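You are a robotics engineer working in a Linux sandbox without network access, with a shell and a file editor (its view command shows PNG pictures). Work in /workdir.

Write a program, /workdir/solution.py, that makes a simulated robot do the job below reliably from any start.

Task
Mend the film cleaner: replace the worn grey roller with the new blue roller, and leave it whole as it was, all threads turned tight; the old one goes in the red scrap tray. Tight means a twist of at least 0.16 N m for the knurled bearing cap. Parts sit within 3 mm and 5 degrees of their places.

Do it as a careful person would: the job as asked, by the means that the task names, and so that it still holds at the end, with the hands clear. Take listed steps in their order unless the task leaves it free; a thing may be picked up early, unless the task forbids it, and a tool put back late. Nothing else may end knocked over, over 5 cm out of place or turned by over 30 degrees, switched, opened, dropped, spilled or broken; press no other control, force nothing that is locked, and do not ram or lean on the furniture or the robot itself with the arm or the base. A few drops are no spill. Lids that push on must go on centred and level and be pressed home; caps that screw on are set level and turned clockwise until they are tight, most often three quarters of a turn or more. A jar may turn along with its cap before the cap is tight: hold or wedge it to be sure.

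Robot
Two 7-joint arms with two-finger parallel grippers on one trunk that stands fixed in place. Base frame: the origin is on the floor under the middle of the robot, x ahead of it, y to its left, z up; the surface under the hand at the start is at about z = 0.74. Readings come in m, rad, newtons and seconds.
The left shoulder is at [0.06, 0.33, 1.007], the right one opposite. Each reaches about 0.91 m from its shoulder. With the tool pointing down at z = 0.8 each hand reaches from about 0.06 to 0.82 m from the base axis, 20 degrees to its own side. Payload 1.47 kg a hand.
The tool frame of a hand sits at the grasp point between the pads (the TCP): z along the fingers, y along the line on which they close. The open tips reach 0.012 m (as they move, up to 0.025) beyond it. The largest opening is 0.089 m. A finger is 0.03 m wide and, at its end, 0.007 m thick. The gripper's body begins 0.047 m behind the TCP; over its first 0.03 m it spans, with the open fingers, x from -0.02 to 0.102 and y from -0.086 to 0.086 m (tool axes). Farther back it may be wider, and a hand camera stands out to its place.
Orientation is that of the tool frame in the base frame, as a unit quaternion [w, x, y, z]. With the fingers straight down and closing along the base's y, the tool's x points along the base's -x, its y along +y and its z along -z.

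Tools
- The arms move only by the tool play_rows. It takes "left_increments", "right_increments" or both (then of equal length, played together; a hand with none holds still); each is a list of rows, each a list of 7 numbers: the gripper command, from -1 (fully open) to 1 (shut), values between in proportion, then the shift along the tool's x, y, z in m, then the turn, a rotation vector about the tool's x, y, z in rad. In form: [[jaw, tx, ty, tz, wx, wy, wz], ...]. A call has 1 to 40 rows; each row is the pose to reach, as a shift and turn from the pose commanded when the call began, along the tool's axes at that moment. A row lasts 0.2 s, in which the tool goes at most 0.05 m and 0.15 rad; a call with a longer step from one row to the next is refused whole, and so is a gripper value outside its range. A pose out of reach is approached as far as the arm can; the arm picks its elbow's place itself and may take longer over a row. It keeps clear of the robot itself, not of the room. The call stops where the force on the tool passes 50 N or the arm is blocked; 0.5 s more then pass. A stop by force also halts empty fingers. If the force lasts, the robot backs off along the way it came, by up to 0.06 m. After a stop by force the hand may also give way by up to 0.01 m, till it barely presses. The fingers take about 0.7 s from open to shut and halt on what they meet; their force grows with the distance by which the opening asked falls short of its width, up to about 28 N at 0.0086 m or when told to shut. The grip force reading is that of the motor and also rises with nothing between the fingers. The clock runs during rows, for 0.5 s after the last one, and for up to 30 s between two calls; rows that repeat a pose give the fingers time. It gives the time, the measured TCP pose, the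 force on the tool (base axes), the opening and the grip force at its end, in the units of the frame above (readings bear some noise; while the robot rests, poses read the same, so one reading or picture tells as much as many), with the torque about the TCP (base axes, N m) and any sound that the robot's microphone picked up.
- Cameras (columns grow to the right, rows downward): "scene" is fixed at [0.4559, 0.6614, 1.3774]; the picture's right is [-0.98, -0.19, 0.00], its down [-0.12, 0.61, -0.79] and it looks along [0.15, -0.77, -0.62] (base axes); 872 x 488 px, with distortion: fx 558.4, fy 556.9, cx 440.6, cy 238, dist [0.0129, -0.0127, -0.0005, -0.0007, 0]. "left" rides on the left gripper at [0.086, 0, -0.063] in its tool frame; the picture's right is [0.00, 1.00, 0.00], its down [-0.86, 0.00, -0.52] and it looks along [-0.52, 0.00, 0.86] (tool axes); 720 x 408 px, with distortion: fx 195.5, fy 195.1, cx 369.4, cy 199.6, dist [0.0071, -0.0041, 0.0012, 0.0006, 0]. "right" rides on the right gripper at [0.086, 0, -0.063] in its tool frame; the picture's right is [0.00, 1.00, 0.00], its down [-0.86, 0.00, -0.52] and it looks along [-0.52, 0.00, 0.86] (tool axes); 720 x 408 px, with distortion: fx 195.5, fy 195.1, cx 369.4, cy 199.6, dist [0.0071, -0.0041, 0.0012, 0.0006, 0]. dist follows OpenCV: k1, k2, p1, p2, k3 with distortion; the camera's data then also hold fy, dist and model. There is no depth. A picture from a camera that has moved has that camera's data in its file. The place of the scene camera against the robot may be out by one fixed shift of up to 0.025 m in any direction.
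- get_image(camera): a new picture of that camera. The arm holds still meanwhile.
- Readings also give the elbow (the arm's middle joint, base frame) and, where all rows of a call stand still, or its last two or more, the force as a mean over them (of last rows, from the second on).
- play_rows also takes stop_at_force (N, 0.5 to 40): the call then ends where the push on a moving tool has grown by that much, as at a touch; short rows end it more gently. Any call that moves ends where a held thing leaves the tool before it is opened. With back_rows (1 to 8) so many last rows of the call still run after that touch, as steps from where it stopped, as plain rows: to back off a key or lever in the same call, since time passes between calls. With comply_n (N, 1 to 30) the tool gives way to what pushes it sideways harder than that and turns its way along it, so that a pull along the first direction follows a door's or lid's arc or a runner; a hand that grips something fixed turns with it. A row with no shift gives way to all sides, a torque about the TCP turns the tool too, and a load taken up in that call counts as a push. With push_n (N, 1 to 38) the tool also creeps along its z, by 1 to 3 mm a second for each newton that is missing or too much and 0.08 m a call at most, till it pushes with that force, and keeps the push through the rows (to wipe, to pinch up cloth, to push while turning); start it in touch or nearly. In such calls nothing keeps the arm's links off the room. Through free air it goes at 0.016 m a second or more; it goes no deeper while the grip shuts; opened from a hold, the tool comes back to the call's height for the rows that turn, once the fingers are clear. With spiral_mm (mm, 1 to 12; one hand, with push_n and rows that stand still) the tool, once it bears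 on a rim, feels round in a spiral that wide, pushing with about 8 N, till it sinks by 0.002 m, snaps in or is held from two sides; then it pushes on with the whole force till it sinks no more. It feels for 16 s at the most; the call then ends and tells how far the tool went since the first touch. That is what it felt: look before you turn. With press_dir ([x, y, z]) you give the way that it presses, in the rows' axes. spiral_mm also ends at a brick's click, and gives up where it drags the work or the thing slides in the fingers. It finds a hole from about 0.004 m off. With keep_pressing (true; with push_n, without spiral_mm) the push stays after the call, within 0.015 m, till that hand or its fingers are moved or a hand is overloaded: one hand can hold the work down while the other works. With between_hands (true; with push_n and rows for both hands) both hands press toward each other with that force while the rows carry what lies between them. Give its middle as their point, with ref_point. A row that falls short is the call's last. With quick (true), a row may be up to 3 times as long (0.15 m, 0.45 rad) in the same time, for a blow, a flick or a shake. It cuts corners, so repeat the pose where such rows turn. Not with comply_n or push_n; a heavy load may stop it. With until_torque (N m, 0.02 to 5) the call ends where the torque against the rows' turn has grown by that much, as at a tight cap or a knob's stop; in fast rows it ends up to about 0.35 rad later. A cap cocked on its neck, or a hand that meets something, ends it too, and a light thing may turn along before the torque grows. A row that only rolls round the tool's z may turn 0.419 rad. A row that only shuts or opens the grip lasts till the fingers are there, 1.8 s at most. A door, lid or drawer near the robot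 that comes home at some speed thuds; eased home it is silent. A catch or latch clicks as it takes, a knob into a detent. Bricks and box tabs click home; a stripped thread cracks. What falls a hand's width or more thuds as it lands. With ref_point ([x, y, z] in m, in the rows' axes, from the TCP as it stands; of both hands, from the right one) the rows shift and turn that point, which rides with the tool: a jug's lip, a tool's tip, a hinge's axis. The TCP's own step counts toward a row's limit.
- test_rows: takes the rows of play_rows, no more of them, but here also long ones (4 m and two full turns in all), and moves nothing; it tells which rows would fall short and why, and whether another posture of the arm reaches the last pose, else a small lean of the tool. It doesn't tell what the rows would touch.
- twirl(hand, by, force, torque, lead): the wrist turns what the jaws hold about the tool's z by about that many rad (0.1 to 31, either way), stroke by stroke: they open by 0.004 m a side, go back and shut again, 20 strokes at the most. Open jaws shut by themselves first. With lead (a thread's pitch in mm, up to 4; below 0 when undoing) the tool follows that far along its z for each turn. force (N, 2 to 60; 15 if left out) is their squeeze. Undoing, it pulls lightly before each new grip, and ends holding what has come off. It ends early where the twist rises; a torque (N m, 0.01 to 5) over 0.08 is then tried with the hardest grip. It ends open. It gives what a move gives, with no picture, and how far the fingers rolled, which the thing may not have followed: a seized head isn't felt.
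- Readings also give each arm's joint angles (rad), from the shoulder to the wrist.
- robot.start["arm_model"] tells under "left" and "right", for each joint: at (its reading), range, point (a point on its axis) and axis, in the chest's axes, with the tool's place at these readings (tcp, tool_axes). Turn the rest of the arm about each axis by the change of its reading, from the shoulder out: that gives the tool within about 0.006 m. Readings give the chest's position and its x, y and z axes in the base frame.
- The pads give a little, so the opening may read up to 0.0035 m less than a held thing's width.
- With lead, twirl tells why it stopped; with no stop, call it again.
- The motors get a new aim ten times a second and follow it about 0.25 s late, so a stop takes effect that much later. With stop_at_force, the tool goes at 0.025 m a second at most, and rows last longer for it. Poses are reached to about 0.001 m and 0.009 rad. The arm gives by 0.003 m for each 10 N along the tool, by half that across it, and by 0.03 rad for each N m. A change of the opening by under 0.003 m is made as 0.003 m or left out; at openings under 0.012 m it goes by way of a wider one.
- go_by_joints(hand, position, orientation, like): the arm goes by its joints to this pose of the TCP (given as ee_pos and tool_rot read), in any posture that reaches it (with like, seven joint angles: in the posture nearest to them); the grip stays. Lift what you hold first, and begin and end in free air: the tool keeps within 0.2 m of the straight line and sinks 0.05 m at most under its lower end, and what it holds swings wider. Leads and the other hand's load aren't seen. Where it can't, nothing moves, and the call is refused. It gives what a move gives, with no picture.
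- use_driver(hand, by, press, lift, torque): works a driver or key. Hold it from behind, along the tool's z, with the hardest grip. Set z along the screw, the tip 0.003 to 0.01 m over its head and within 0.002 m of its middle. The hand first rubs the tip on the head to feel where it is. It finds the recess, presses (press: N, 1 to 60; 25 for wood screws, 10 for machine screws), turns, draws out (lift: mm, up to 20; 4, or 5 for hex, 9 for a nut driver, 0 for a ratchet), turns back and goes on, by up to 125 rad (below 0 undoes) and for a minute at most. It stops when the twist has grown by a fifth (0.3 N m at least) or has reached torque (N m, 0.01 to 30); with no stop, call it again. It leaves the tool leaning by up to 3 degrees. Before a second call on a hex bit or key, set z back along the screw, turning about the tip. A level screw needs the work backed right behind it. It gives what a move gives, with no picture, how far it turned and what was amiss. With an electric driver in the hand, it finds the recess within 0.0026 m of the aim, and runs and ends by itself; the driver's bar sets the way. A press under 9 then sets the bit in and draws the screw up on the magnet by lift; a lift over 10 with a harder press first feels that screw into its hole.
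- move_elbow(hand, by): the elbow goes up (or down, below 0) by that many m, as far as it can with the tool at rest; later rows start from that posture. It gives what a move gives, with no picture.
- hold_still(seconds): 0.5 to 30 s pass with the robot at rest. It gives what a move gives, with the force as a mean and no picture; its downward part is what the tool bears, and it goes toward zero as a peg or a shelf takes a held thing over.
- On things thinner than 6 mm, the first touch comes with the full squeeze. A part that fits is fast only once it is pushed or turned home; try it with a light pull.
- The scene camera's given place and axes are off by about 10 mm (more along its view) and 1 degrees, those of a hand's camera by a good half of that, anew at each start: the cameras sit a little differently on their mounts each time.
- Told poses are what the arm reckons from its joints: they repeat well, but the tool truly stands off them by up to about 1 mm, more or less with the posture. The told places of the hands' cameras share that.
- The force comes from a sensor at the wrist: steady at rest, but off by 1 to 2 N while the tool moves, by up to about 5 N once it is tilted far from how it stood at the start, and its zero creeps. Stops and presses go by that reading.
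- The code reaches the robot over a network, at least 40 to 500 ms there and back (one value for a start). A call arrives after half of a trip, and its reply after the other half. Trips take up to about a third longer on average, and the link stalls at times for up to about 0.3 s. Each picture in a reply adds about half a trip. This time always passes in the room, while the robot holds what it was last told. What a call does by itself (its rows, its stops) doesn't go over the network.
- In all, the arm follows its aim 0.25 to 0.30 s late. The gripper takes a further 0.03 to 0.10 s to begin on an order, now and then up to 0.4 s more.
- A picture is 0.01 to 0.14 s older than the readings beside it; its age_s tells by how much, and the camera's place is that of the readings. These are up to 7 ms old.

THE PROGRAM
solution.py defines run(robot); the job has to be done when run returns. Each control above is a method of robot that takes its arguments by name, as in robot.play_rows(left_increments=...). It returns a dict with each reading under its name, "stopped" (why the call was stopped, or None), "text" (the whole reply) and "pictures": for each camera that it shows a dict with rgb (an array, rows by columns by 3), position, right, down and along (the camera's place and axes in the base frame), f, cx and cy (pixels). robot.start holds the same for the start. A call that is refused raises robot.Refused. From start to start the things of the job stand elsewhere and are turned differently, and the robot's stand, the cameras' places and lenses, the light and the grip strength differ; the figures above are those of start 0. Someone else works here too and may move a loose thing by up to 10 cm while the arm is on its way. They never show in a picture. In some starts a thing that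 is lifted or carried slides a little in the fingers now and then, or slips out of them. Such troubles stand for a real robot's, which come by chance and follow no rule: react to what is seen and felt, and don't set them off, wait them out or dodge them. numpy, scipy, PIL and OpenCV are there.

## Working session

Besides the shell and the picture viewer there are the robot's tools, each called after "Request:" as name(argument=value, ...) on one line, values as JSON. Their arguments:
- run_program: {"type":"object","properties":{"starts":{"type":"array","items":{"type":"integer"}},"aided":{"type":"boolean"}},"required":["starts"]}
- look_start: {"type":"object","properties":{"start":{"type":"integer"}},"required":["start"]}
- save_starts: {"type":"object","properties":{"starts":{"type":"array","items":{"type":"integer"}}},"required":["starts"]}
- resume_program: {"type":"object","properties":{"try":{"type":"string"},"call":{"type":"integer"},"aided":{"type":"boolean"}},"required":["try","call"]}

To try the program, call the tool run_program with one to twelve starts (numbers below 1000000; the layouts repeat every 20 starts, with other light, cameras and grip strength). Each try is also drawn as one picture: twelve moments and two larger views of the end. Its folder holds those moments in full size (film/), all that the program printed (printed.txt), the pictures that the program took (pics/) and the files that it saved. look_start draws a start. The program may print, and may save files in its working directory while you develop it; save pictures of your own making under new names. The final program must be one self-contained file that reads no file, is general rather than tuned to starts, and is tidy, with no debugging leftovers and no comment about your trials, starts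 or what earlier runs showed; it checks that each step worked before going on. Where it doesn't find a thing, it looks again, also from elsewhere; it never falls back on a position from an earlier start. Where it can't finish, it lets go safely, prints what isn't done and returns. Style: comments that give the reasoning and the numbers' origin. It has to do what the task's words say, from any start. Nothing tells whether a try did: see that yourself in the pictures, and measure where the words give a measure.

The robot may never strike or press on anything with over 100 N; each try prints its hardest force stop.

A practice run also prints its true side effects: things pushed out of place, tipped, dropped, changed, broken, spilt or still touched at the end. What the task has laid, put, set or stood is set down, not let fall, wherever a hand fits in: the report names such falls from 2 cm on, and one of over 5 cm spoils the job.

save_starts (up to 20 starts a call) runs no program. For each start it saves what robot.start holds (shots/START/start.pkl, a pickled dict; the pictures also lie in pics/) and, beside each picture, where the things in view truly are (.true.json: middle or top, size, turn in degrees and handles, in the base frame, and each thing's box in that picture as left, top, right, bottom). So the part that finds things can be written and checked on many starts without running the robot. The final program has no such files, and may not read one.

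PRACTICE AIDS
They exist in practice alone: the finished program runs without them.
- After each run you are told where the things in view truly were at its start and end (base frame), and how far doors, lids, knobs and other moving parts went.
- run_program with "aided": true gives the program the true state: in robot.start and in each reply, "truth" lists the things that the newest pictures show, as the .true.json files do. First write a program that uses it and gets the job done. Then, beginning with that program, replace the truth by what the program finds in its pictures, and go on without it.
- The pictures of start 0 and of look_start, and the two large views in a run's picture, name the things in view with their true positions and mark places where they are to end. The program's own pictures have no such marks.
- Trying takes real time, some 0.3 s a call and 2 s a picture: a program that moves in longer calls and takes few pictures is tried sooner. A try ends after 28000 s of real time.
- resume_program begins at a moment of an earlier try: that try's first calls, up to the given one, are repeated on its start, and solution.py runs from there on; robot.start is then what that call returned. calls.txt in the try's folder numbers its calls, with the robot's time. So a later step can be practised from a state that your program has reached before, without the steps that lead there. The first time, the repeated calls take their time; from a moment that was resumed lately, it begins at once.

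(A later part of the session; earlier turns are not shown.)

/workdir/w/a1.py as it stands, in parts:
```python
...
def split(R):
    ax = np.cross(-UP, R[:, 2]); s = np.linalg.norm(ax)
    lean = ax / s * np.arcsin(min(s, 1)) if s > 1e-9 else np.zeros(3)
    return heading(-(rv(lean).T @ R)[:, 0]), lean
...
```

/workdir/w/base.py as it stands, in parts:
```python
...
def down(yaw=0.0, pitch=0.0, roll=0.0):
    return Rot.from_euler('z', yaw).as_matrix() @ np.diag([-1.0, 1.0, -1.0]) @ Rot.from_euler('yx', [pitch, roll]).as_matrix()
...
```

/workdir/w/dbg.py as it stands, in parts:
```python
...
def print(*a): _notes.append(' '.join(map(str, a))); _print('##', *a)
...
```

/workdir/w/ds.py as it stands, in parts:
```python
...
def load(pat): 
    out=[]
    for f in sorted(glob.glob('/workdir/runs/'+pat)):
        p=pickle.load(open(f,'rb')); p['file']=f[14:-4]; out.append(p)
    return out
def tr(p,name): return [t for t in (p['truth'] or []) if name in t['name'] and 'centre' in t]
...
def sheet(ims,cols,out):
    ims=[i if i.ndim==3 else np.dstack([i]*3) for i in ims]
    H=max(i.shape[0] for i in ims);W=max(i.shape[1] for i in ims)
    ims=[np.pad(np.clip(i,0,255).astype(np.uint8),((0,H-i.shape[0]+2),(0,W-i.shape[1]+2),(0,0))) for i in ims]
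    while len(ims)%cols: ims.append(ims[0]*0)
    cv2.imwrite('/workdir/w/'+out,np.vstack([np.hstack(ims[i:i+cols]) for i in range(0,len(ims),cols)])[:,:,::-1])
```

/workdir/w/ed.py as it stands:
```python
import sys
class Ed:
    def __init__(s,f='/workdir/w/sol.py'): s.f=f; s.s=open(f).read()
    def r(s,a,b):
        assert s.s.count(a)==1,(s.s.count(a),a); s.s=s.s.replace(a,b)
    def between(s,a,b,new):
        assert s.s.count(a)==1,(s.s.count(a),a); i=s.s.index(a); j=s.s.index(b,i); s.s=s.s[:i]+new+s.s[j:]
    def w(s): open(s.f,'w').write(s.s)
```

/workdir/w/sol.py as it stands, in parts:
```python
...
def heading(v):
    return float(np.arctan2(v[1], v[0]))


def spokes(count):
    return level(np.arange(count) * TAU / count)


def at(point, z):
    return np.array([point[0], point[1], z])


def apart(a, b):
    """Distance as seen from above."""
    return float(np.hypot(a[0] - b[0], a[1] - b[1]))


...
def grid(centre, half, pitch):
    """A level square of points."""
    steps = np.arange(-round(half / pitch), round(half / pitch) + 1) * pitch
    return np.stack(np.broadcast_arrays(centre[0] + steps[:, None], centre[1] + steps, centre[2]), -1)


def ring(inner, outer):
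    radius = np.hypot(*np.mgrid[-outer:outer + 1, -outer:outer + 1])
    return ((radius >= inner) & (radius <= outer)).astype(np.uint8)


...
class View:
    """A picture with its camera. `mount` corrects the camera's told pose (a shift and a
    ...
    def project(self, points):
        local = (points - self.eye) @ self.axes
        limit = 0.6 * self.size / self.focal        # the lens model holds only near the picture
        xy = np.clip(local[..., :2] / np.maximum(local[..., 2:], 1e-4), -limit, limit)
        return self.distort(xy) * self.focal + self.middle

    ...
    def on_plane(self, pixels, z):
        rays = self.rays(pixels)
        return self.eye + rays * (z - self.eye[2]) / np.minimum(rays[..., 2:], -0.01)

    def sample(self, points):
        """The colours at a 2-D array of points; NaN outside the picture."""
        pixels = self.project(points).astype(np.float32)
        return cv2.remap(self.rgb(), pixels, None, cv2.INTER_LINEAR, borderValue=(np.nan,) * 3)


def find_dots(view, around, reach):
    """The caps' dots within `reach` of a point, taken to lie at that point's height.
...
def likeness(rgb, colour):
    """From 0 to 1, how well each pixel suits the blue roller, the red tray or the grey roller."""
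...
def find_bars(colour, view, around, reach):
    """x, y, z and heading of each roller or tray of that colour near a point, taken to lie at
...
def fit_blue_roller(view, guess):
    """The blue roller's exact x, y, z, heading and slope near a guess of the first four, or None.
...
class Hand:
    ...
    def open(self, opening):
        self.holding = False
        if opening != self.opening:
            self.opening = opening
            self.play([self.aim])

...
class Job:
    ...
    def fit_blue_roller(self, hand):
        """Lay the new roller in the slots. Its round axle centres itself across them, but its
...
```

```bash
cd /workdir; for s in 41 42 43; do f=runs/010_start$s/printed.txt; a=$(grep -n 'slipped out' $f | head -1 | cut -d: -f1); n=$(grep -n 'beyond the' $f | head -1 | cut -d: -f1); echo == $s; sed -n "$a,${n}p" $f | grep -v '^t[0-9]* r \(let_go\|.*survey.open\)' | grep 'LOOK\|find\|SEEK\|##\|grip\|feel' | cut -c1-240; done
```

```text
== 41
## Trying to lay the grey roller in the tray: the part slipped out of the fingers.
LOOK 23 scrap_grey_roller.seek.survey
    find_bars red [ 0.6093 -0.2197  0.7682  0.    ] err [-0.7  0.3 14.2]
LOOK 24 scrap_grey_roller.seek.survey
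    find_bars red [ 0.6093 -0.2177  0.7682  0.    ] err [-0.7  2.3 14.2]
    SEEK red tray [ 0.6112 -0.2193  0.7636  0.    ]
LOOK 25 scrap_grey_roller.pick_roller.approach
    find_bars grey NONE
LOOK 26 scrap_grey_roller.pick_roller.approach.seek.survey
    find_bars grey [ 0.7638 -0.0012  0.7732  1.6406] err [-19.2  -2.2  17.2]; [ 0.8798 -0.0992  0.7732  3.0369]; [ 0.9558 -0.1032  0.7732  0.    ]; [0.9558 0.0508 0.7732 0.    ]
LOOK 27 scrap_grey_roller.pick_roller.approach.seek.survey
    find_bars grey [0.7618 0.0008 0.7732 1.6755] err [-21.2  -0.2  17.2]; [0.9558 0.0328 0.7732 0.    ]
    SEEK grey roller [ 0.7698 -0.0005  0.7674  1.6755]
LOOK 28 scrap_grey_roller.pick_roller.approach
    find_bars grey [0.7818 0.0015 0.7674 1.6406] err [-1.2  0.5 11.4]
t302 r scrap_grey_roller.pick_roller.feel [0.7749 0.0012 0.7852 1.6415] e [0.5 0.2 0.3] [1 2 0] F [-0.5  0.6  1.4] T [-0.07  0.01 -0.03] w 0.0521 j [ 0.6  1.2 -0.3  2. ]  IH [ 0.8  4.  30. ] y-85 t22 z0.756
t303 r _grey_roller.pick_roller.grip.open [0.776  0.0013 0.7928 1.6401] e [1.4 0.2 7.8] [-1  0 -5] F [-2.4 -0.7  9.4] T [-0.08 -0.05 -0.06] w 0.0 j [ 0.6  1.2 -0.3  2. ]  
## Trying to lay the grey roller in the tray: the fingers shut to 0.0000 m, not to 0.032 m.
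LOOK 29 scrap_grey_roller.seek.survey
    find_bars red [ 0.6092 -0.2193  0.7682  0.    ] err [-0.8  0.7 14.2]
LOOK 30 scrap_grey_roller.seek.survey
    find_bars red [ 0.6092 -0.2193  0.7682  0.    ] err [-0.8  0.7 14.2]
    SEEK red tray [ 0.6092 -0.2193  0.7682  0.    ]
LOOK 31 scrap_grey_roller.pick_roller.approach
    find_bars grey [0.7898 0.0015 0.7674 1.6406] err [-2.2 -0.5 11.4]
## Trying to lay the grey roller in the tray: the place is beyond the right hand's reach.
== 42
## Trying to lay the grey roller in the tray: the part slipped out of the fingers.
LOOK 23 scrap_grey_roller.seek.survey
    find_bars red [ 0.7101 -0.1725  0.7683  0.    ] err [ 0.1 -1.5 14.3]
LOOK 24 scrap_grey_roller.seek.survey
    find_bars red [ 0.7101 -0.1705  0.7683  0.    ] err [ 0.1  0.5 14.3]
    SEEK red tray [ 0.7127 -0.1718  0.7635  0.    ]
LOOK 25 scrap_grey_roller.pick_roller.approach
    find_bars grey NONE
LOOK 26 scrap_grey_roller.pick_roller.approach.seek.survey
    find_bars grey [ 0.7322 -0.0794  0.7733  1.5708] err [ 6.2 -0.4 -4.7]; [0.9682 0.0306 0.7733 0.1047]; [ 0.9742 -0.1114  0.7733  3.002 ]; [ 1.0422 -0.1234  0.7733  0.1396]; [1.0562 0.0366 0.7733 0.    ]
LOOK 27 scrap_grey_roller.pick_roller.approach.seek.survey
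    find_bars grey [ 0.7342 -0.0614  0.7733  1.6406] err [ 8.2 17.6 -4.7]; [0.9682 0.0246 0.7733 0.    ]; [ 0.9722 -0.1174  0.7733  2.8972]; [1.0382 0.0246 0.7733 3.1067]; [ 1.0442 -0.1334  0.7733  0.1047]
    SEEK grey roller [0.932  0.026  0.7925 0.    ]
## Trying to lay the grey roller in the tray: the place is beyond the right hand's reach.
== 43
## Trying to lay the grey roller in the tray: the part slipped out of the fingers.
LOOK 23 scrap_grey_roller.seek.survey
    find_bars red [ 0.7113 -0.2226  0.7677  0.    ] err [ 1.3 -2.6 13.7]
LOOK 24 scrap_grey_roller.seek.survey
    find_bars red [ 0.7113 -0.2206  0.7677  0.    ] err [ 1.3 -0.6 13.7]
    SEEK red tray [ 0.7138 -0.2221  0.763   0.    ]
LOOK 25 scrap_grey_roller.pick_roller.approach
    find_bars grey NONE
LOOK 26 scrap_grey_roller.pick_roller.approach.seek.survey
    find_bars grey [ 0.7261 -0.2241  0.7727  1.5708] err [ 11.1  -5.1 -11.3]; [ 0.9041 -0.0201  0.7727  3.1067]; [0.9241 0.2339 0.7727 1.117 ]
LOOK 27 scrap_grey_roller.pick_roller.approach.seek.survey
    find_bars grey [ 0.7301 -0.2721  0.7727  1.5708]; [0.9281 0.1119 0.7727 0.1047]; [0.9741 0.1179 0.7727 0.1047]
LOOK 28 scrap_grey_roller.pick_roller.approach.seek.survey
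    find_bars grey [ 0.7341 -0.2621  0.7727  1.6755] err [ 19.1 -43.1 -11.3]; [0.9361 0.1099 0.7727 0.    ]
LOOK 29 scrap_grey_roller.pick_roller.approach.seek.survey
    find_bars grey [ 0.7241 -0.2241  0.7727  1.5708] err [  9.1  -5.1 -11.3]; [ 0.9021 -0.0061  0.7727  0.2094]; [0.9521 0.1459 0.7727 0.4189]
    SEEK grey roller [ 0.8575 -0.0241  0.8053  0.2094]
## Trying to lay the grey roller in the tray: the place is beyond the right hand's reach.
```

```bash
cd /workdir; cat w/ds.py w/mont.py w/slips.py; grep -l 'held thing left' runs/*/printed.txt; grep -h 'held thing left' runs/00*/printed.txt | cut -c1-250
```

```text
import pickle,glob,numpy as np,cv2
from scipy.spatial.transform import Rotation as Rot
def load(pat): 
    out=[]
    for f in sorted(glob.glob('/workdir/runs/'+pat)):
        p=pickle.load(open(f,'rb')); p['file']=f[14:-4]; out.append(p)
    return out
def tr(p,name): return [t for t in (p['truth'] or []) if name in t['name'] and 'centre' in t]
def tool(p):
    r=p['reading'];h=p['cam'];q=r[h+'_tool_rot']
    return np.array(r[h+'_ee_pos']),Rot.from_quat([*q[1:],q[0]]).as_matrix()
def sheet(ims,cols,out):
    ims=[i if i.ndim==3 else np.dstack([i]*3) for i in ims]
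    H=max(i.shape[0] for i in ims);W=max(i.shape[1] for i in ims)
    ims=[np.pad(np.clip(i,0,255).astype(np.uint8),((0,H-i.shape[0]+2),(0,W-i.shape[1]+2),(0,0))) for i in ims]
    while len(ims)%cols: ims.append(ims[0]*0)
    cv2.imwrite('/workdir/w/'+out,np.vstack([np.hstack(ims[i:i+cols]) for i in range(0,len(ims),cols)])[:,:,::-1])
import sys,pickle,numpy as np,cv2
# usage: mont.py out cols scale x0,y0,x1,y1|- files...
out,cols,sc,crop=sys.argv[1],int(sys.argv[2]),float(sys.argv[3]),sys.argv[4]
ims=[]
for f in sys.argv[5:]:
    im=pickle.load(open(f,'rb'))['rgb'][:,:,::-1] if f.endswith('pkl') else cv2.imread(f)
    if crop!='-':
        x0,y0,x1,y1=map(int,crop.split(',')); im=im[y0:y1,x0:x1]
    im=cv2.resize(np.ascontiguousarray(im),None,fx=sc,fy=sc,interpolation=cv2.INTER_CUBIC if sc>1 else cv2.INTER_AREA)
    cv2.putText(im,'/'.join(f.split('/')[-3:])[-40:],(3,12),0,0.4,(0,255,255),1)
    ims.append(im)
H=max(i.shape[0] for i in ims);W=max(i.shape[1] for i in ims)
ims=[np.pad(i,((0,H-i.shape[0]),(0,W-i.shape[1]),(0,0))) for i in ims]
while len(ims)%cols: ims.append(ims[0]*0)
cv2.imwrite(out,np.vstack([np.hstack(ims[i:i+cols]) for i in range(0,len(ims),cols)]))
import sys,re,glob,numpy as np
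for d in sorted(glob.glob('/workdir/runs/'+sys.argv[1]+'_*')):
    last=None
    for l in open(d+'/printed.txt'):
        m=re.search(r'IH \[([^\]]*)\] y\S+ t(\d+)',l); w=re.search(r' w ([\d.]+)',l)
        if m and w and 0.02<float(w.group(1))<0.04:
            v=np.array(m.group(1).split(),float)
            if last is not None and np.linalg.norm(v-last[0])>2.5: print(d[14:],*l.split()[:3],last[0],'->',v,'tilt',last[1],m.group(2))
            last=(v,m.group(2))
        elif w: last=None
runs/004_start0/printed.txt
runs/007_start12/printed.txt
runs/007_start9/printed.txt
runs/010_start46/printed.txt
low      t80 r [0.4957, -0.0944, 0.7927] e [0. 0. 0.] [0 0 0] F [-0.1, 0.1, 0.0] T [-0.03, 0.0, 0.0] w 0.0 g 22.8 j7 -2.599 stopped in row 4 (right hand): the held thing left the tool; the commanded pose is now the measured one
lift    t170 l [0.5138 0.3934 0.831 ] e [-0.2 -0.6  1. ] [-2 -2 -4] F [0.3 0.  0.6] T [-0.01  0.05 -0.01] w 0.0 j7 -0.319 stopped in row 5 (left hand): the held thing left the tool; the commanded pose is now the  IH [-0.9  0.4 67. ] dyaw 0 tilt 38 z 
lift    t140 r [ 0.5807 -0.0654  0.8298] e [ 0.7 -0.4 -0.2] [ 3  0 -3] F [ 0.1 -0.2 -0.2] T [0.03 0.02 0.  ] w 0.0 j7 -1.454 stopped in row 2 (right hand): the held thing left the tool; the commanded pose is now the IH [ 0.2 -0.7 56.8] dyaw 0 tilt 15
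```

```bash
cd /workdir; python w/mont.py w/m.png 2 1 - runs/010_start42/p_026* runs/010_start42/p_027* runs/010_start43/p_026* runs/010_start43/p_027* runs/010_start46/p_053* runs/010_start40/p_04[5]*
```

```text
(no output)
```

View /workdir/w/m.png

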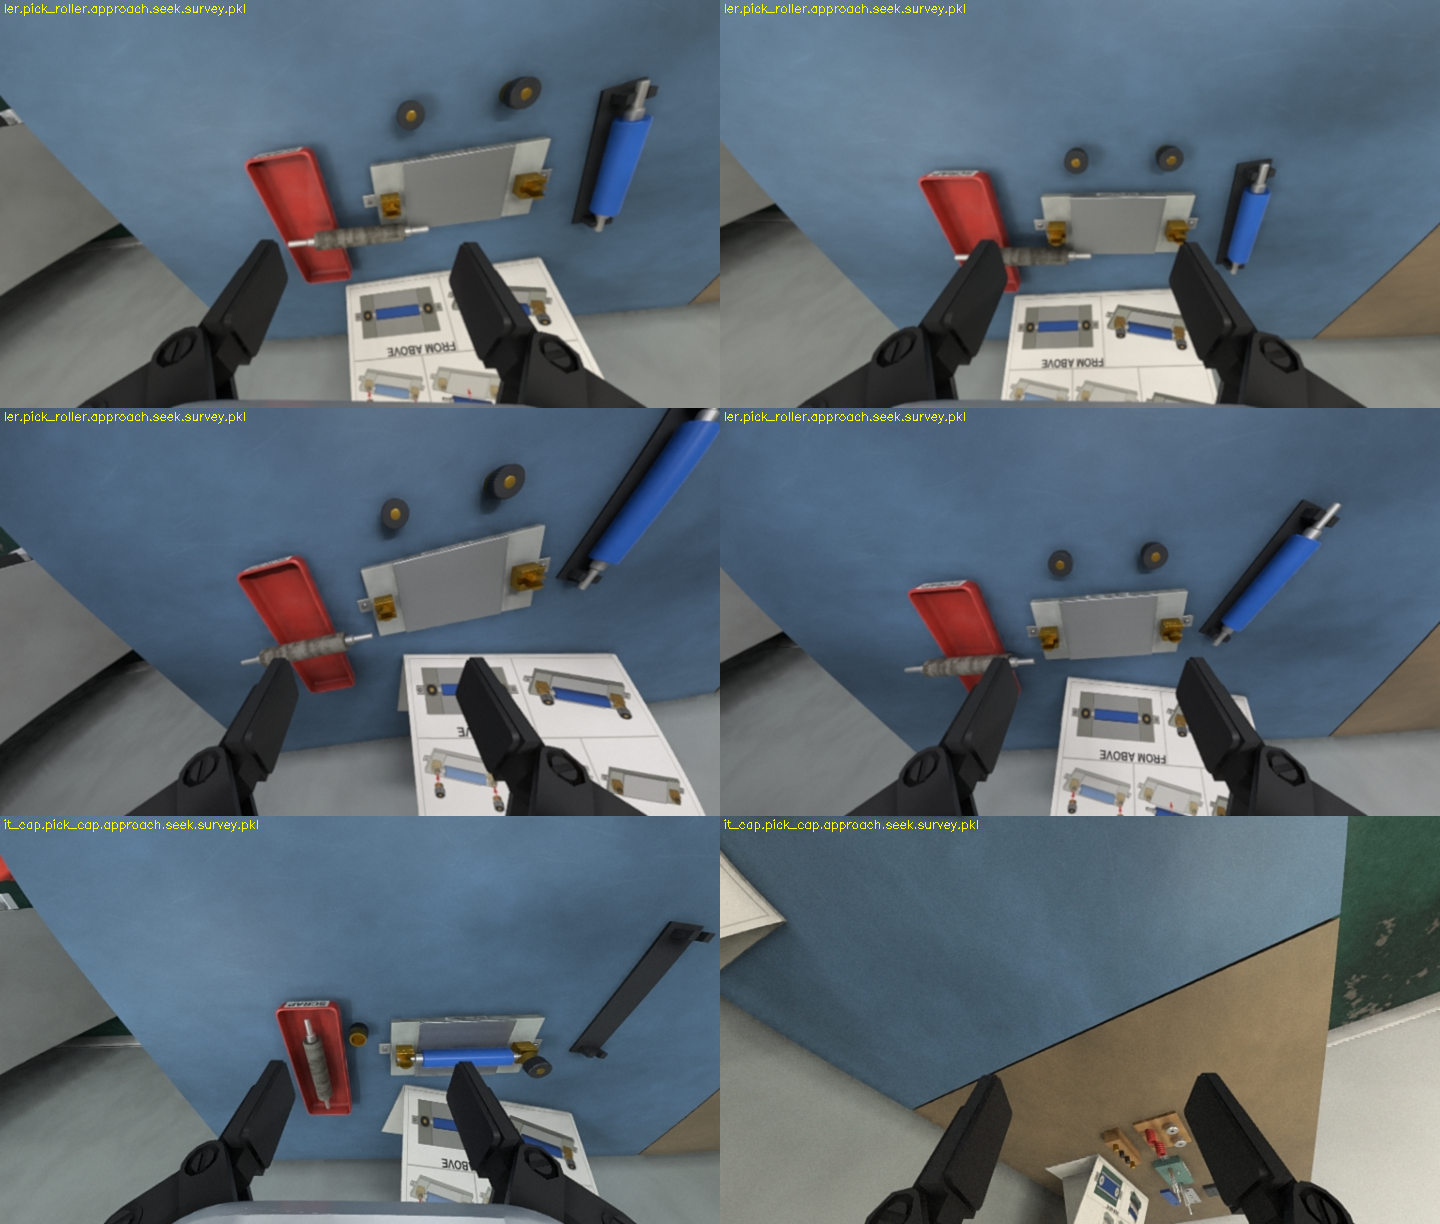

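```bash
cd /workdir; python w/mont.py w/m.png 5 0.42 - $(for d in runs/008_* runs/009_* runs/010_*; do ls $d/p_*free_spot* | head -1; done)
```

```text
ls: cannot access 'runs/009_start37/p_*free_spot*': No such file or directory
```

View /workdir/w/m.png

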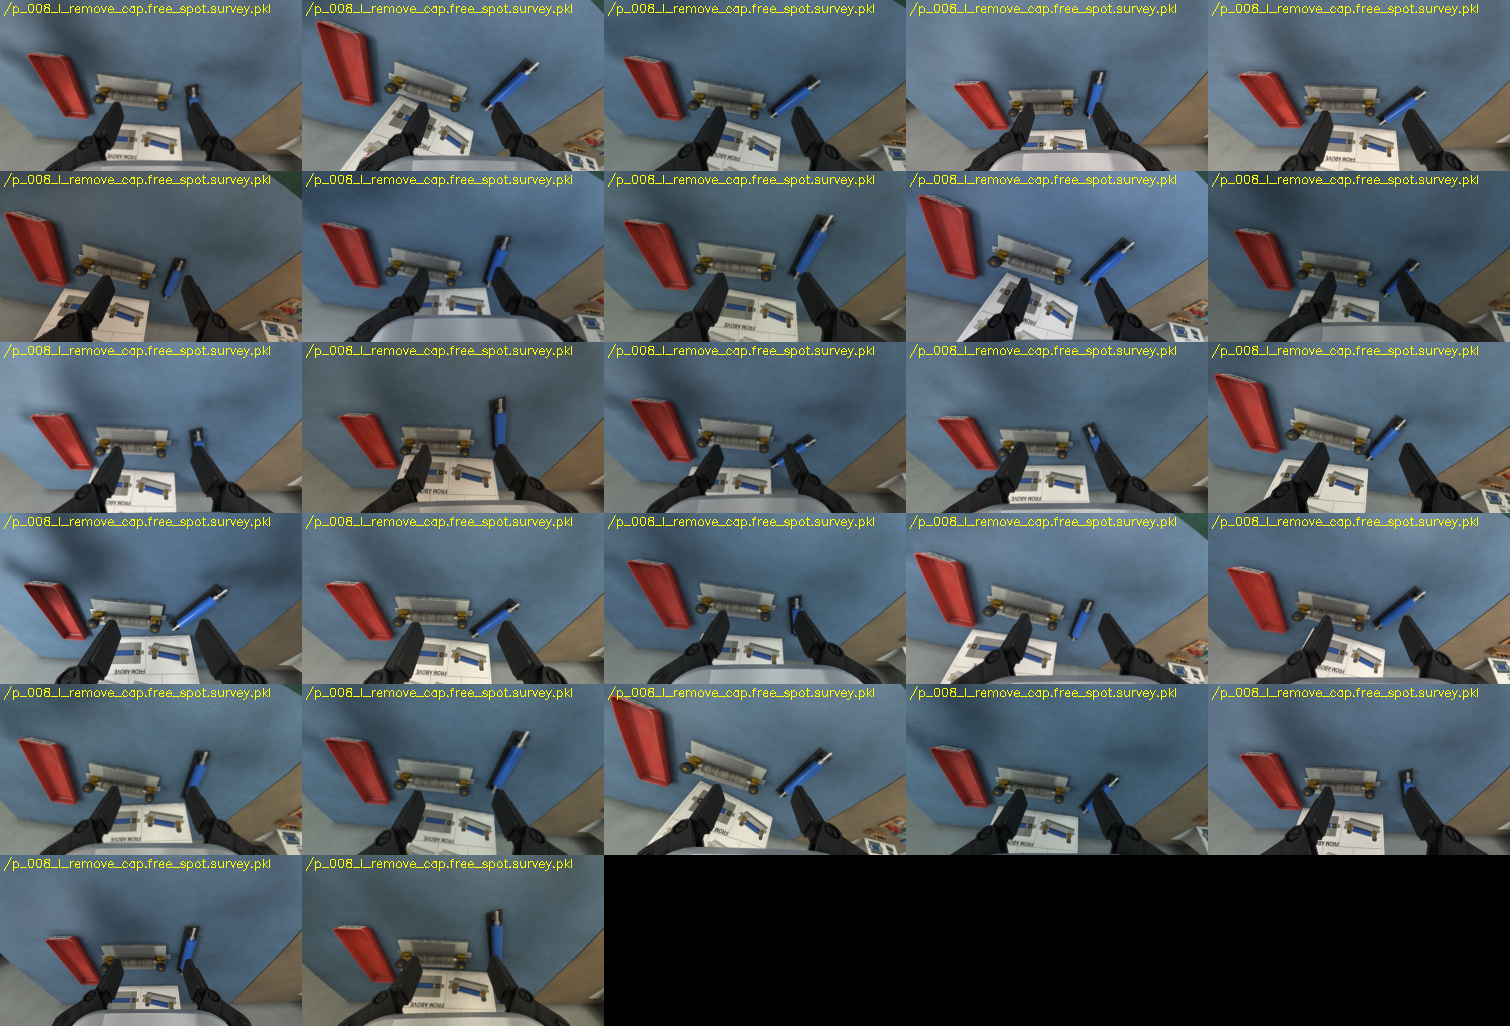

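```bash
cd /workdir/w; cat > t12.py <<'E'
from ds import *
import sol
from sol import *
ps=load('010_start4[1236]/p_02[6-7]*')
ims=[]
for p in ps[:8]:
    v=View(p,p['mount'],p['gain'])
    rgb=np.nan_to_num(v.sample(grid([0.75,0.0,0.773],0.36,0.002)))
    like=likeness(cv2.GaussianBlur(rgb,(0,0),0.8),'grey')
    ims+= [rgb[::-1,::-1],like[::-1,::-1]*255]
sheet(ims,4,'m.png')
p=load('010_start42/p_026*')[0]; im=p['rgb']*p['gain']
for n,(x,y) in dict(paper=(450,290),paper2=(365,350),pic=(375,335),pic2=(400,298),plate=(460,180),plateend=(385,180),floor=(200,350),table=(300,100),roller=(360,238)).items(): print(n,im[y-1:y+2,x-1:x+2].mean((0,1)).round())
E
python t12.py
```

```text
paper [182. 186. 199.]
paper2 [211. 214. 228.]
pic [117. 119. 121.]
pic2 [137. 142. 150.]
plate [111. 116. 127.]
plateend [153. 161. 169.]
floor [39. 40. 45.]
table [ 93. 122. 162.]
roller [121. 122. 123.]
```

View /workdir/w/m.png

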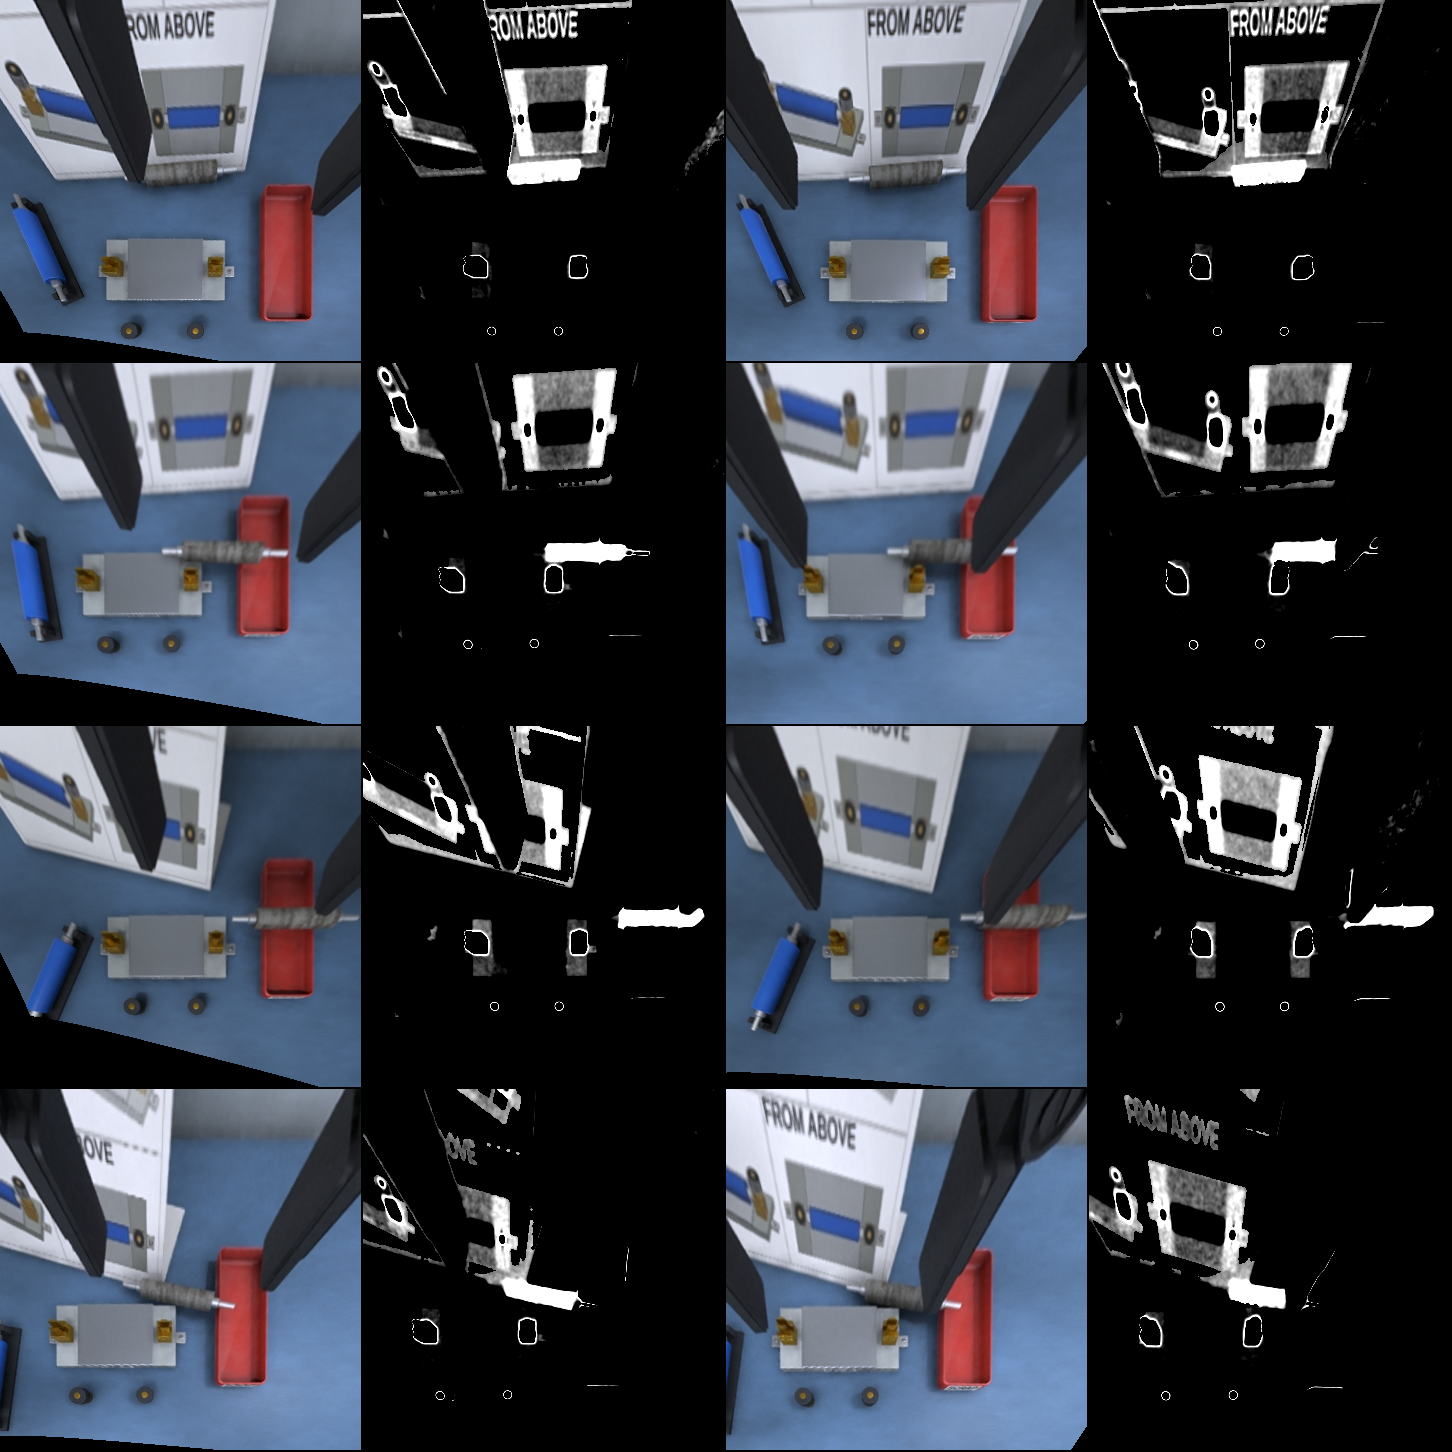

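```bash
cd /workdir/w; cat > t13.py <<'E'
from ds import *
from sol import *
ims=[]
for p in load('010_start40/p_*seek*')+load('010_start46/p_*seek*')+load('010_start50/p_*seek*'):
    cs=[c for c in tr(p,'cap') if c['tilt']>90]
    if not cs: continue
    v=View(p,p['mount'],p['gain'])
    rgb=np.nan_to_num(v.sample(grid(cs[0]['centre'],0.06,0.0005)))
    if rgb[120,120].sum()==0: continue
    ims.append((p['file'],rgb[::-1,::-1]))
ims=ims[::3][:12]
sheet([i for f,i in ims]+[i[...,2]*1.5 for f,i in ims],6,'m.png')
for f,i in ims[::3]: print(f[:20], i[120,70:175:8].round().astype(int).tolist())
E
python t13.py
```

```text
010_start40/p_038_l_ [[49, 66, 88], [45, 59, 78], [31, 35, 41], [39, 36, 30], [80, 67, 32], [113, 88, 30], [101, 71, 15], [89, 62, 11], [64, 41, 3], [55, 35, 2], [111, 87, 38], [85, 88, 85], [61, 80, 108], [61, 79, 106]]
010_start40/p_049_l_ [[50, 68, 89], [49, 67, 87], [41, 49, 58], [60, 53, 32], [103, 85, 40], [103, 77, 22], [99, 70, 14], [102, 77, 22], [101, 82, 37], [61, 53, 28], [36, 40, 42], [54, 69, 88], [51, 69, 92], [53, 71, 94]]
010_start40/p_060_l_ [[57, 77, 101], [67, 76, 80], [95, 79, 39], [60, 38, 2], [55, 35, 1], [66, 46, 2], [70, 49, 3], [93, 77, 34], [51, 46, 11], [39, 39, 23], [36, 37, 40], [17, 22, 31], [44, 59, 78], [49, 66, 88]]
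010_start50/p_012_l_ [[34, 44, 59], [36, 48, 65], [48, 52, 54], [97, 82, 47], [100, 78, 24], [86, 60, 5], [91, 65, 7], [100, 75, 17], [98, 82, 29], [60, 53, 19], [37, 39, 29], [28, 36, 45], [48, 64, 87], [53, 72, 97]]
```

View /workdir/w/m.png

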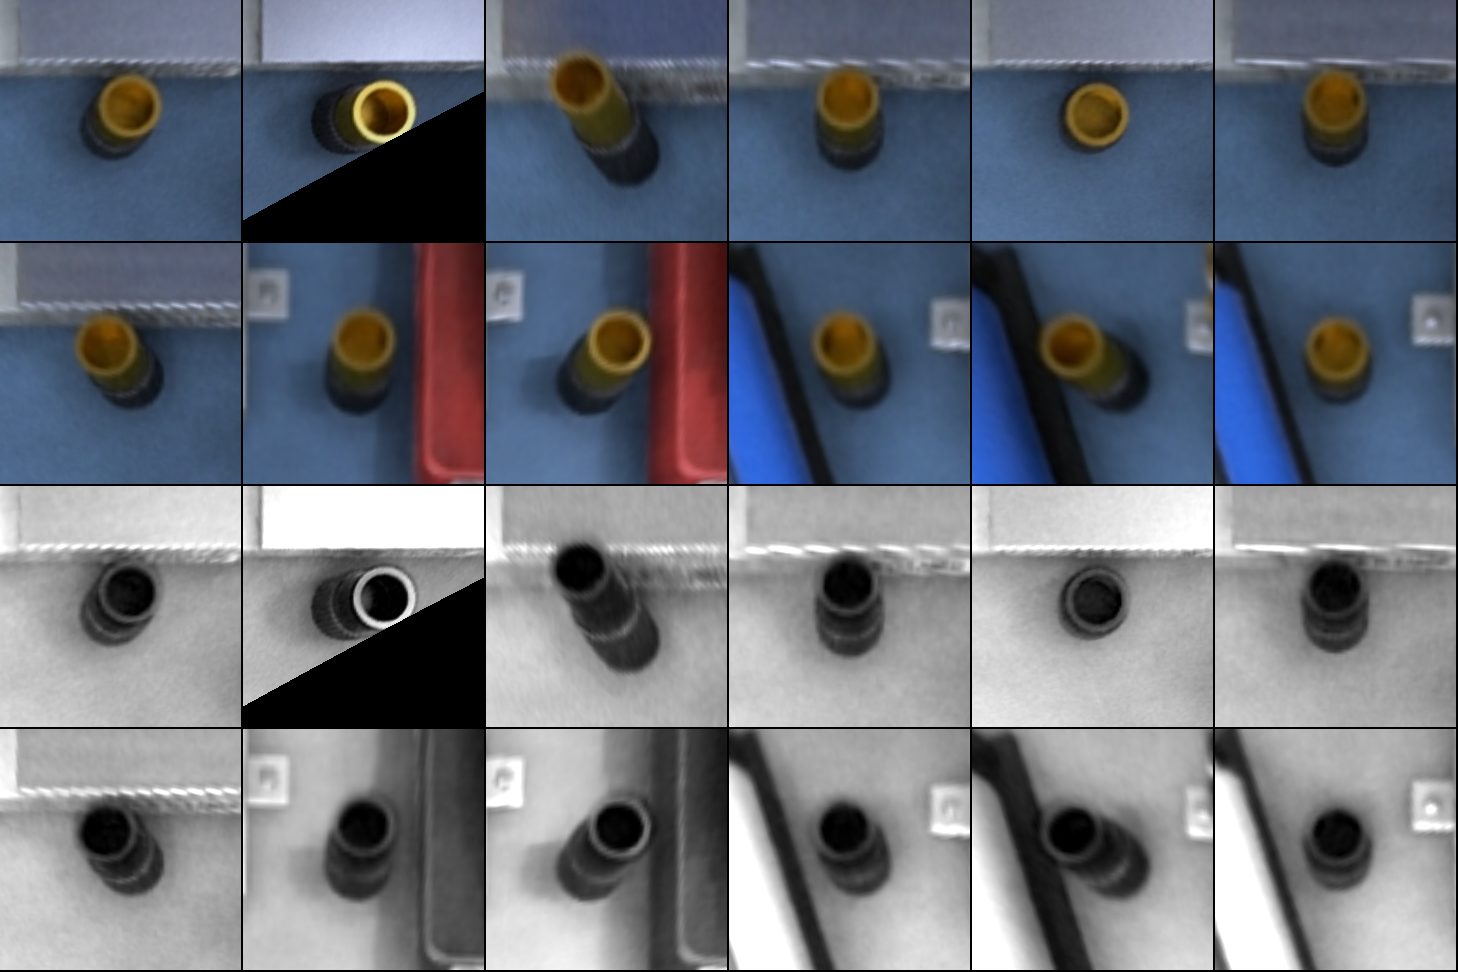

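```bash
cd /workdir/w; cp sol.py old/sol_v1.py; cat > e5.py <<'E'
from ed import Ed
e=Ed()
e.r('''def calibrate(sightings''','''def find_sleeves(view, around, reach):
    """The middle of each patch of brass as large as the sleeve of a toppled cap."""
    points = grid(around, reach, 0.001)
    r, g, b = np.moveaxis(np.nan_to_num(view.sample(points)) + 5, -1, 0)
    labels, count = ndimage.label(ndimage.binary_opening((g > 1.25 * b) & (r < 2 * g), ring(0, 2)))
    patches = [points[labels == label] for label in range(1, count + 1)]
    return [patch.mean(0) for patch in patches if 300 < len(patch) < 1500]      # square millimetres


def knob_side(view, sleeve):
    """The heading from a toppled cap's sleeve to its dark knob, seen from straight above; None
    if the knob shows on no one side, for the cap is then upside down."""
    ways = spokes(36)
    dark = view.sample(sleeve + 0.015 * ways[None])[0].max(-1) < 60
    side = dark @ ways / len(ways)
    return heading(side) if np.linalg.norm(side) > 0.15 else None


def calibrate(sightings''')
e.r('''def fit_blue_roller(view, guess):''','''def amid_paper(view, point):
    """Whether more white paper than bluish table shows round a point, as round a print on the leaflet."""
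    r, g, b = view.sample(grid(point, 0.1, 0.005)).T
    return np.sum(g > 160) > np.sum(b > 1.3 * r)


def measure_blue_roller(view, guess):''')
e.s=e.s.replace('= fit_blue_roller(','= measure_blue_roller(')
e.w()
E
python e5.py; cat > t14.py <<'E'
from ds import *
from sol import *
import sys
from multiprocessing import Pool
def one(f):
    p=load(f[14:])[0]
    if np.isscalar(p['gain']): return []
    v=View(p,p['mount'],p['gain']); out=[]
    c=at(v.eye+[0.15,0,0],0.77)
    for name,things,key in [('grey',find_bars('grey',v,c,0.3),'grey'),('blue',find_bars('blue',v,c,0.3),'blue'),('red',find_bars('red',v,c,0.3),'red'),('dot',find_dots(v,c,0.3),'cap'),('sleeve',find_sleeves(v,c,0.3),'cap')]:
        for t in things:
            real=any(apart(v.on_plane(v.project(np.array(x['centre'])),0.77),t)<0.05 for x in tr(p,key))
            r,g,b=v.sample(grid(t,0.1,0.005)).T
            out.append((name,real,np.mean(g>160),np.mean(b>1.3*r),p['file'],t))
    return out
fs=sorted(glob.glob('/workdir/runs/009_*/p_*survey*')+glob.glob('/workdir/runs/010_*/p_*survey*'))
print(len(fs))
cv2.setNumThreads(1)
with Pool() as P: res=sum(P.map(one,fs[::2]),[])
pickle.dump(res,open('res.pkl','wb'))
for n in ('grey','blue','red','dot','sleeve'):
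    for real in (True,False):
        d=np.array([x[2]-x[3] for x in res if x[0]==n and x[1]==real])
        if len(d): print(n,real,len(d),np.percentile(d,[0,5,25,50,75,95,100]).round(2),(d>0).sum())
E
nproc; time python t14.py
```

```text
2
332
grey True 87 [-0.51 -0.51 -0.4  -0.35 -0.28 -0.12 -0.  ] 0
grey False 202 [-0.37 -0.11  0.01  0.18  0.29  0.48  0.75] 155
blue True 79 [-0.96 -0.93 -0.89 -0.86 -0.73 -0.47 -0.3 ] 0
blue False 284 [-0.04  0.04  0.1   0.15  0.29  0.48  0.51] 282
red True 94 [-0.5  -0.49 -0.48 -0.41 -0.36 -0.3  -0.3 ] 0
red False 6 [-0.14 -0.14 -0.14 -0.14 -0.14 -0.14 -0.14] 0
dot True 127 [-0.8  -0.79 -0.71 -0.44 -0.36 -0.15  0.  ] 1
dot False 3 [-0.13 -0.09  0.07  0.26  0.29  0.32  0.33] 2
sleeve True 73 [-0.77 -0.77 -0.62 -0.52 -0.43 -0.23 -0.09] 0
sleeve False 189 [-0.63 -0.57 -0.49 -0.4   0.25  0.43  0.61] 67
real	2m2.088s
user	3m35.892s
sys	0m17.446s
```

```bash
cd /workdir/w; cat > t15.py <<'E'
from ds import *
from sol import *
res=pickle.load(open('res.pkl','rb'))
ims=[]
L=[x for x in res if x[0]=='grey' and not x[1] and x[2]<=x[3]][::2]+[x for x in res if x[0]=='red' and not x[1]][:2]+[x for x in res if x[1] and x[2]-x[3]>-0.1][:6]
for x in L:
    p=load(x[4]+'.pkl')[0]; v=View(p,p['mount'],p['gain'])
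    im=np.ascontiguousarray(np.clip(np.nan_to_num(v.sample(grid(x[5],0.16,0.002)))[::-1,::-1],0,255).astype(np.uint8))
    cv2.putText(im,f'{x[0]} {x[2]:.2f} {x[3]:.2f}',(2,12),0,0.4,(255,255,0),1); cv2.putText(im,f'{x[5][0]:.2f} {x[5][1]:.2f}',(2,26),0,0.4,(255,255,0),1);cv2.circle(im,(80,80),3,(255,0,0))
    ims.append(im)
sheet(ims,8,'m.png')
E
python t15.py
```

```text
(no output)
```

View /workdir/w/m.png

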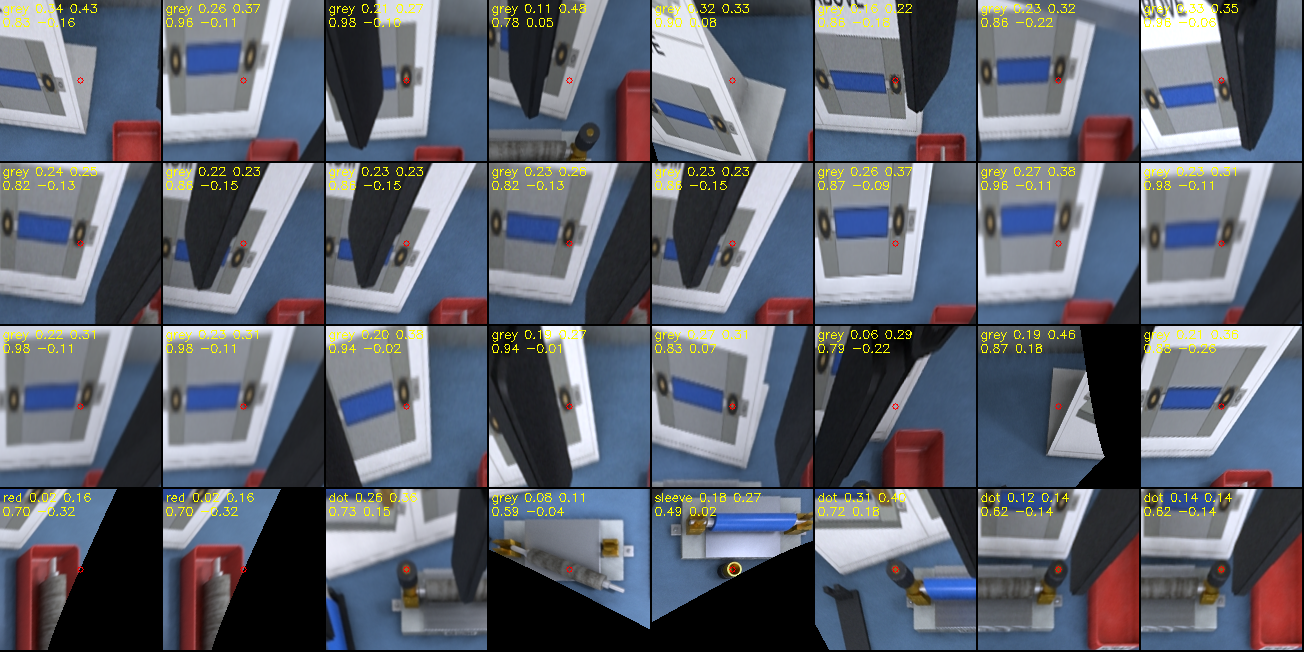

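```bash
cd /workdir/w; cat > t15.py <<'E'
from ds import *
from sol import *
import re
res=pickle.load(open('res.pkl','rb'))
cx={}
def CX(f):
    d=f.split('/')[0]
    if d not in cx: cx[d]=tr(load(d+'/p_000*')[0],'grey')[0]['centre']
    return cx[d]
for n in ('grey','blue','red','dot','sleeve'):
    for real in (True,False):
        d=np.sort([x[5][0]-CX(x[4])[0] for x in res if x[0]==n and x[1]==real])
        print(n,real,len(d),(d[-12:] if real else d[d>0.03][:14]).round(3))
print([(x[4][:17],(x[5][:2]-CX(x[4])[:2]).round(2)) for x in res if x[0]=='sleeve' and not x[1] and x[5][0]-CX(x[4])[0]<0.15 and min(apart(x[5],np.add(CX(x[4]),[0,s*0.105,0])) for s in (1,-1))>0.03])
E
python t15.py
```

```text
grey True 87 [0.055 0.058 0.058 0.058 0.061 0.072 0.074 0.077 0.185 0.19  0.198 0.198]
grey False 202 [0.136 0.138 0.141 0.141 0.146 0.159 0.16  0.161 0.162 0.177 0.18  0.18
 0.181 0.182]
blue True 79 [0.008 0.027 0.028 0.031 0.032 0.037 0.038 0.039 0.039 0.055 0.063 0.117]
blue False 284 [0.157 0.157 0.157 0.157 0.157 0.157 0.157 0.157 0.157 0.157 0.157 0.157
 0.157 0.157]
red True 94 [0.03  0.03  0.03  0.03  0.03  0.03  0.03  0.03  0.031 0.031 0.031 0.032]
red False 6 [0.119 0.119 0.119 0.119 0.119 0.119]
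dot True 127 [0.048 0.049 0.049 0.049 0.05  0.05  0.05  0.051 0.051 0.052 0.053 0.054]
dot False 3 [0.161 0.325 0.34 ]
sleeve True 73 [-0.008 -0.008 -0.008 -0.008 -0.008 -0.008 -0.007 -0.007 -0.007 -0.007
 -0.006 -0.006]
sleeve False 189 [0.159 0.159 0.159 0.163 0.163 0.166 0.168 0.174 0.177 0.179 0.179 0.179
 0.184 0.185]
[]
```

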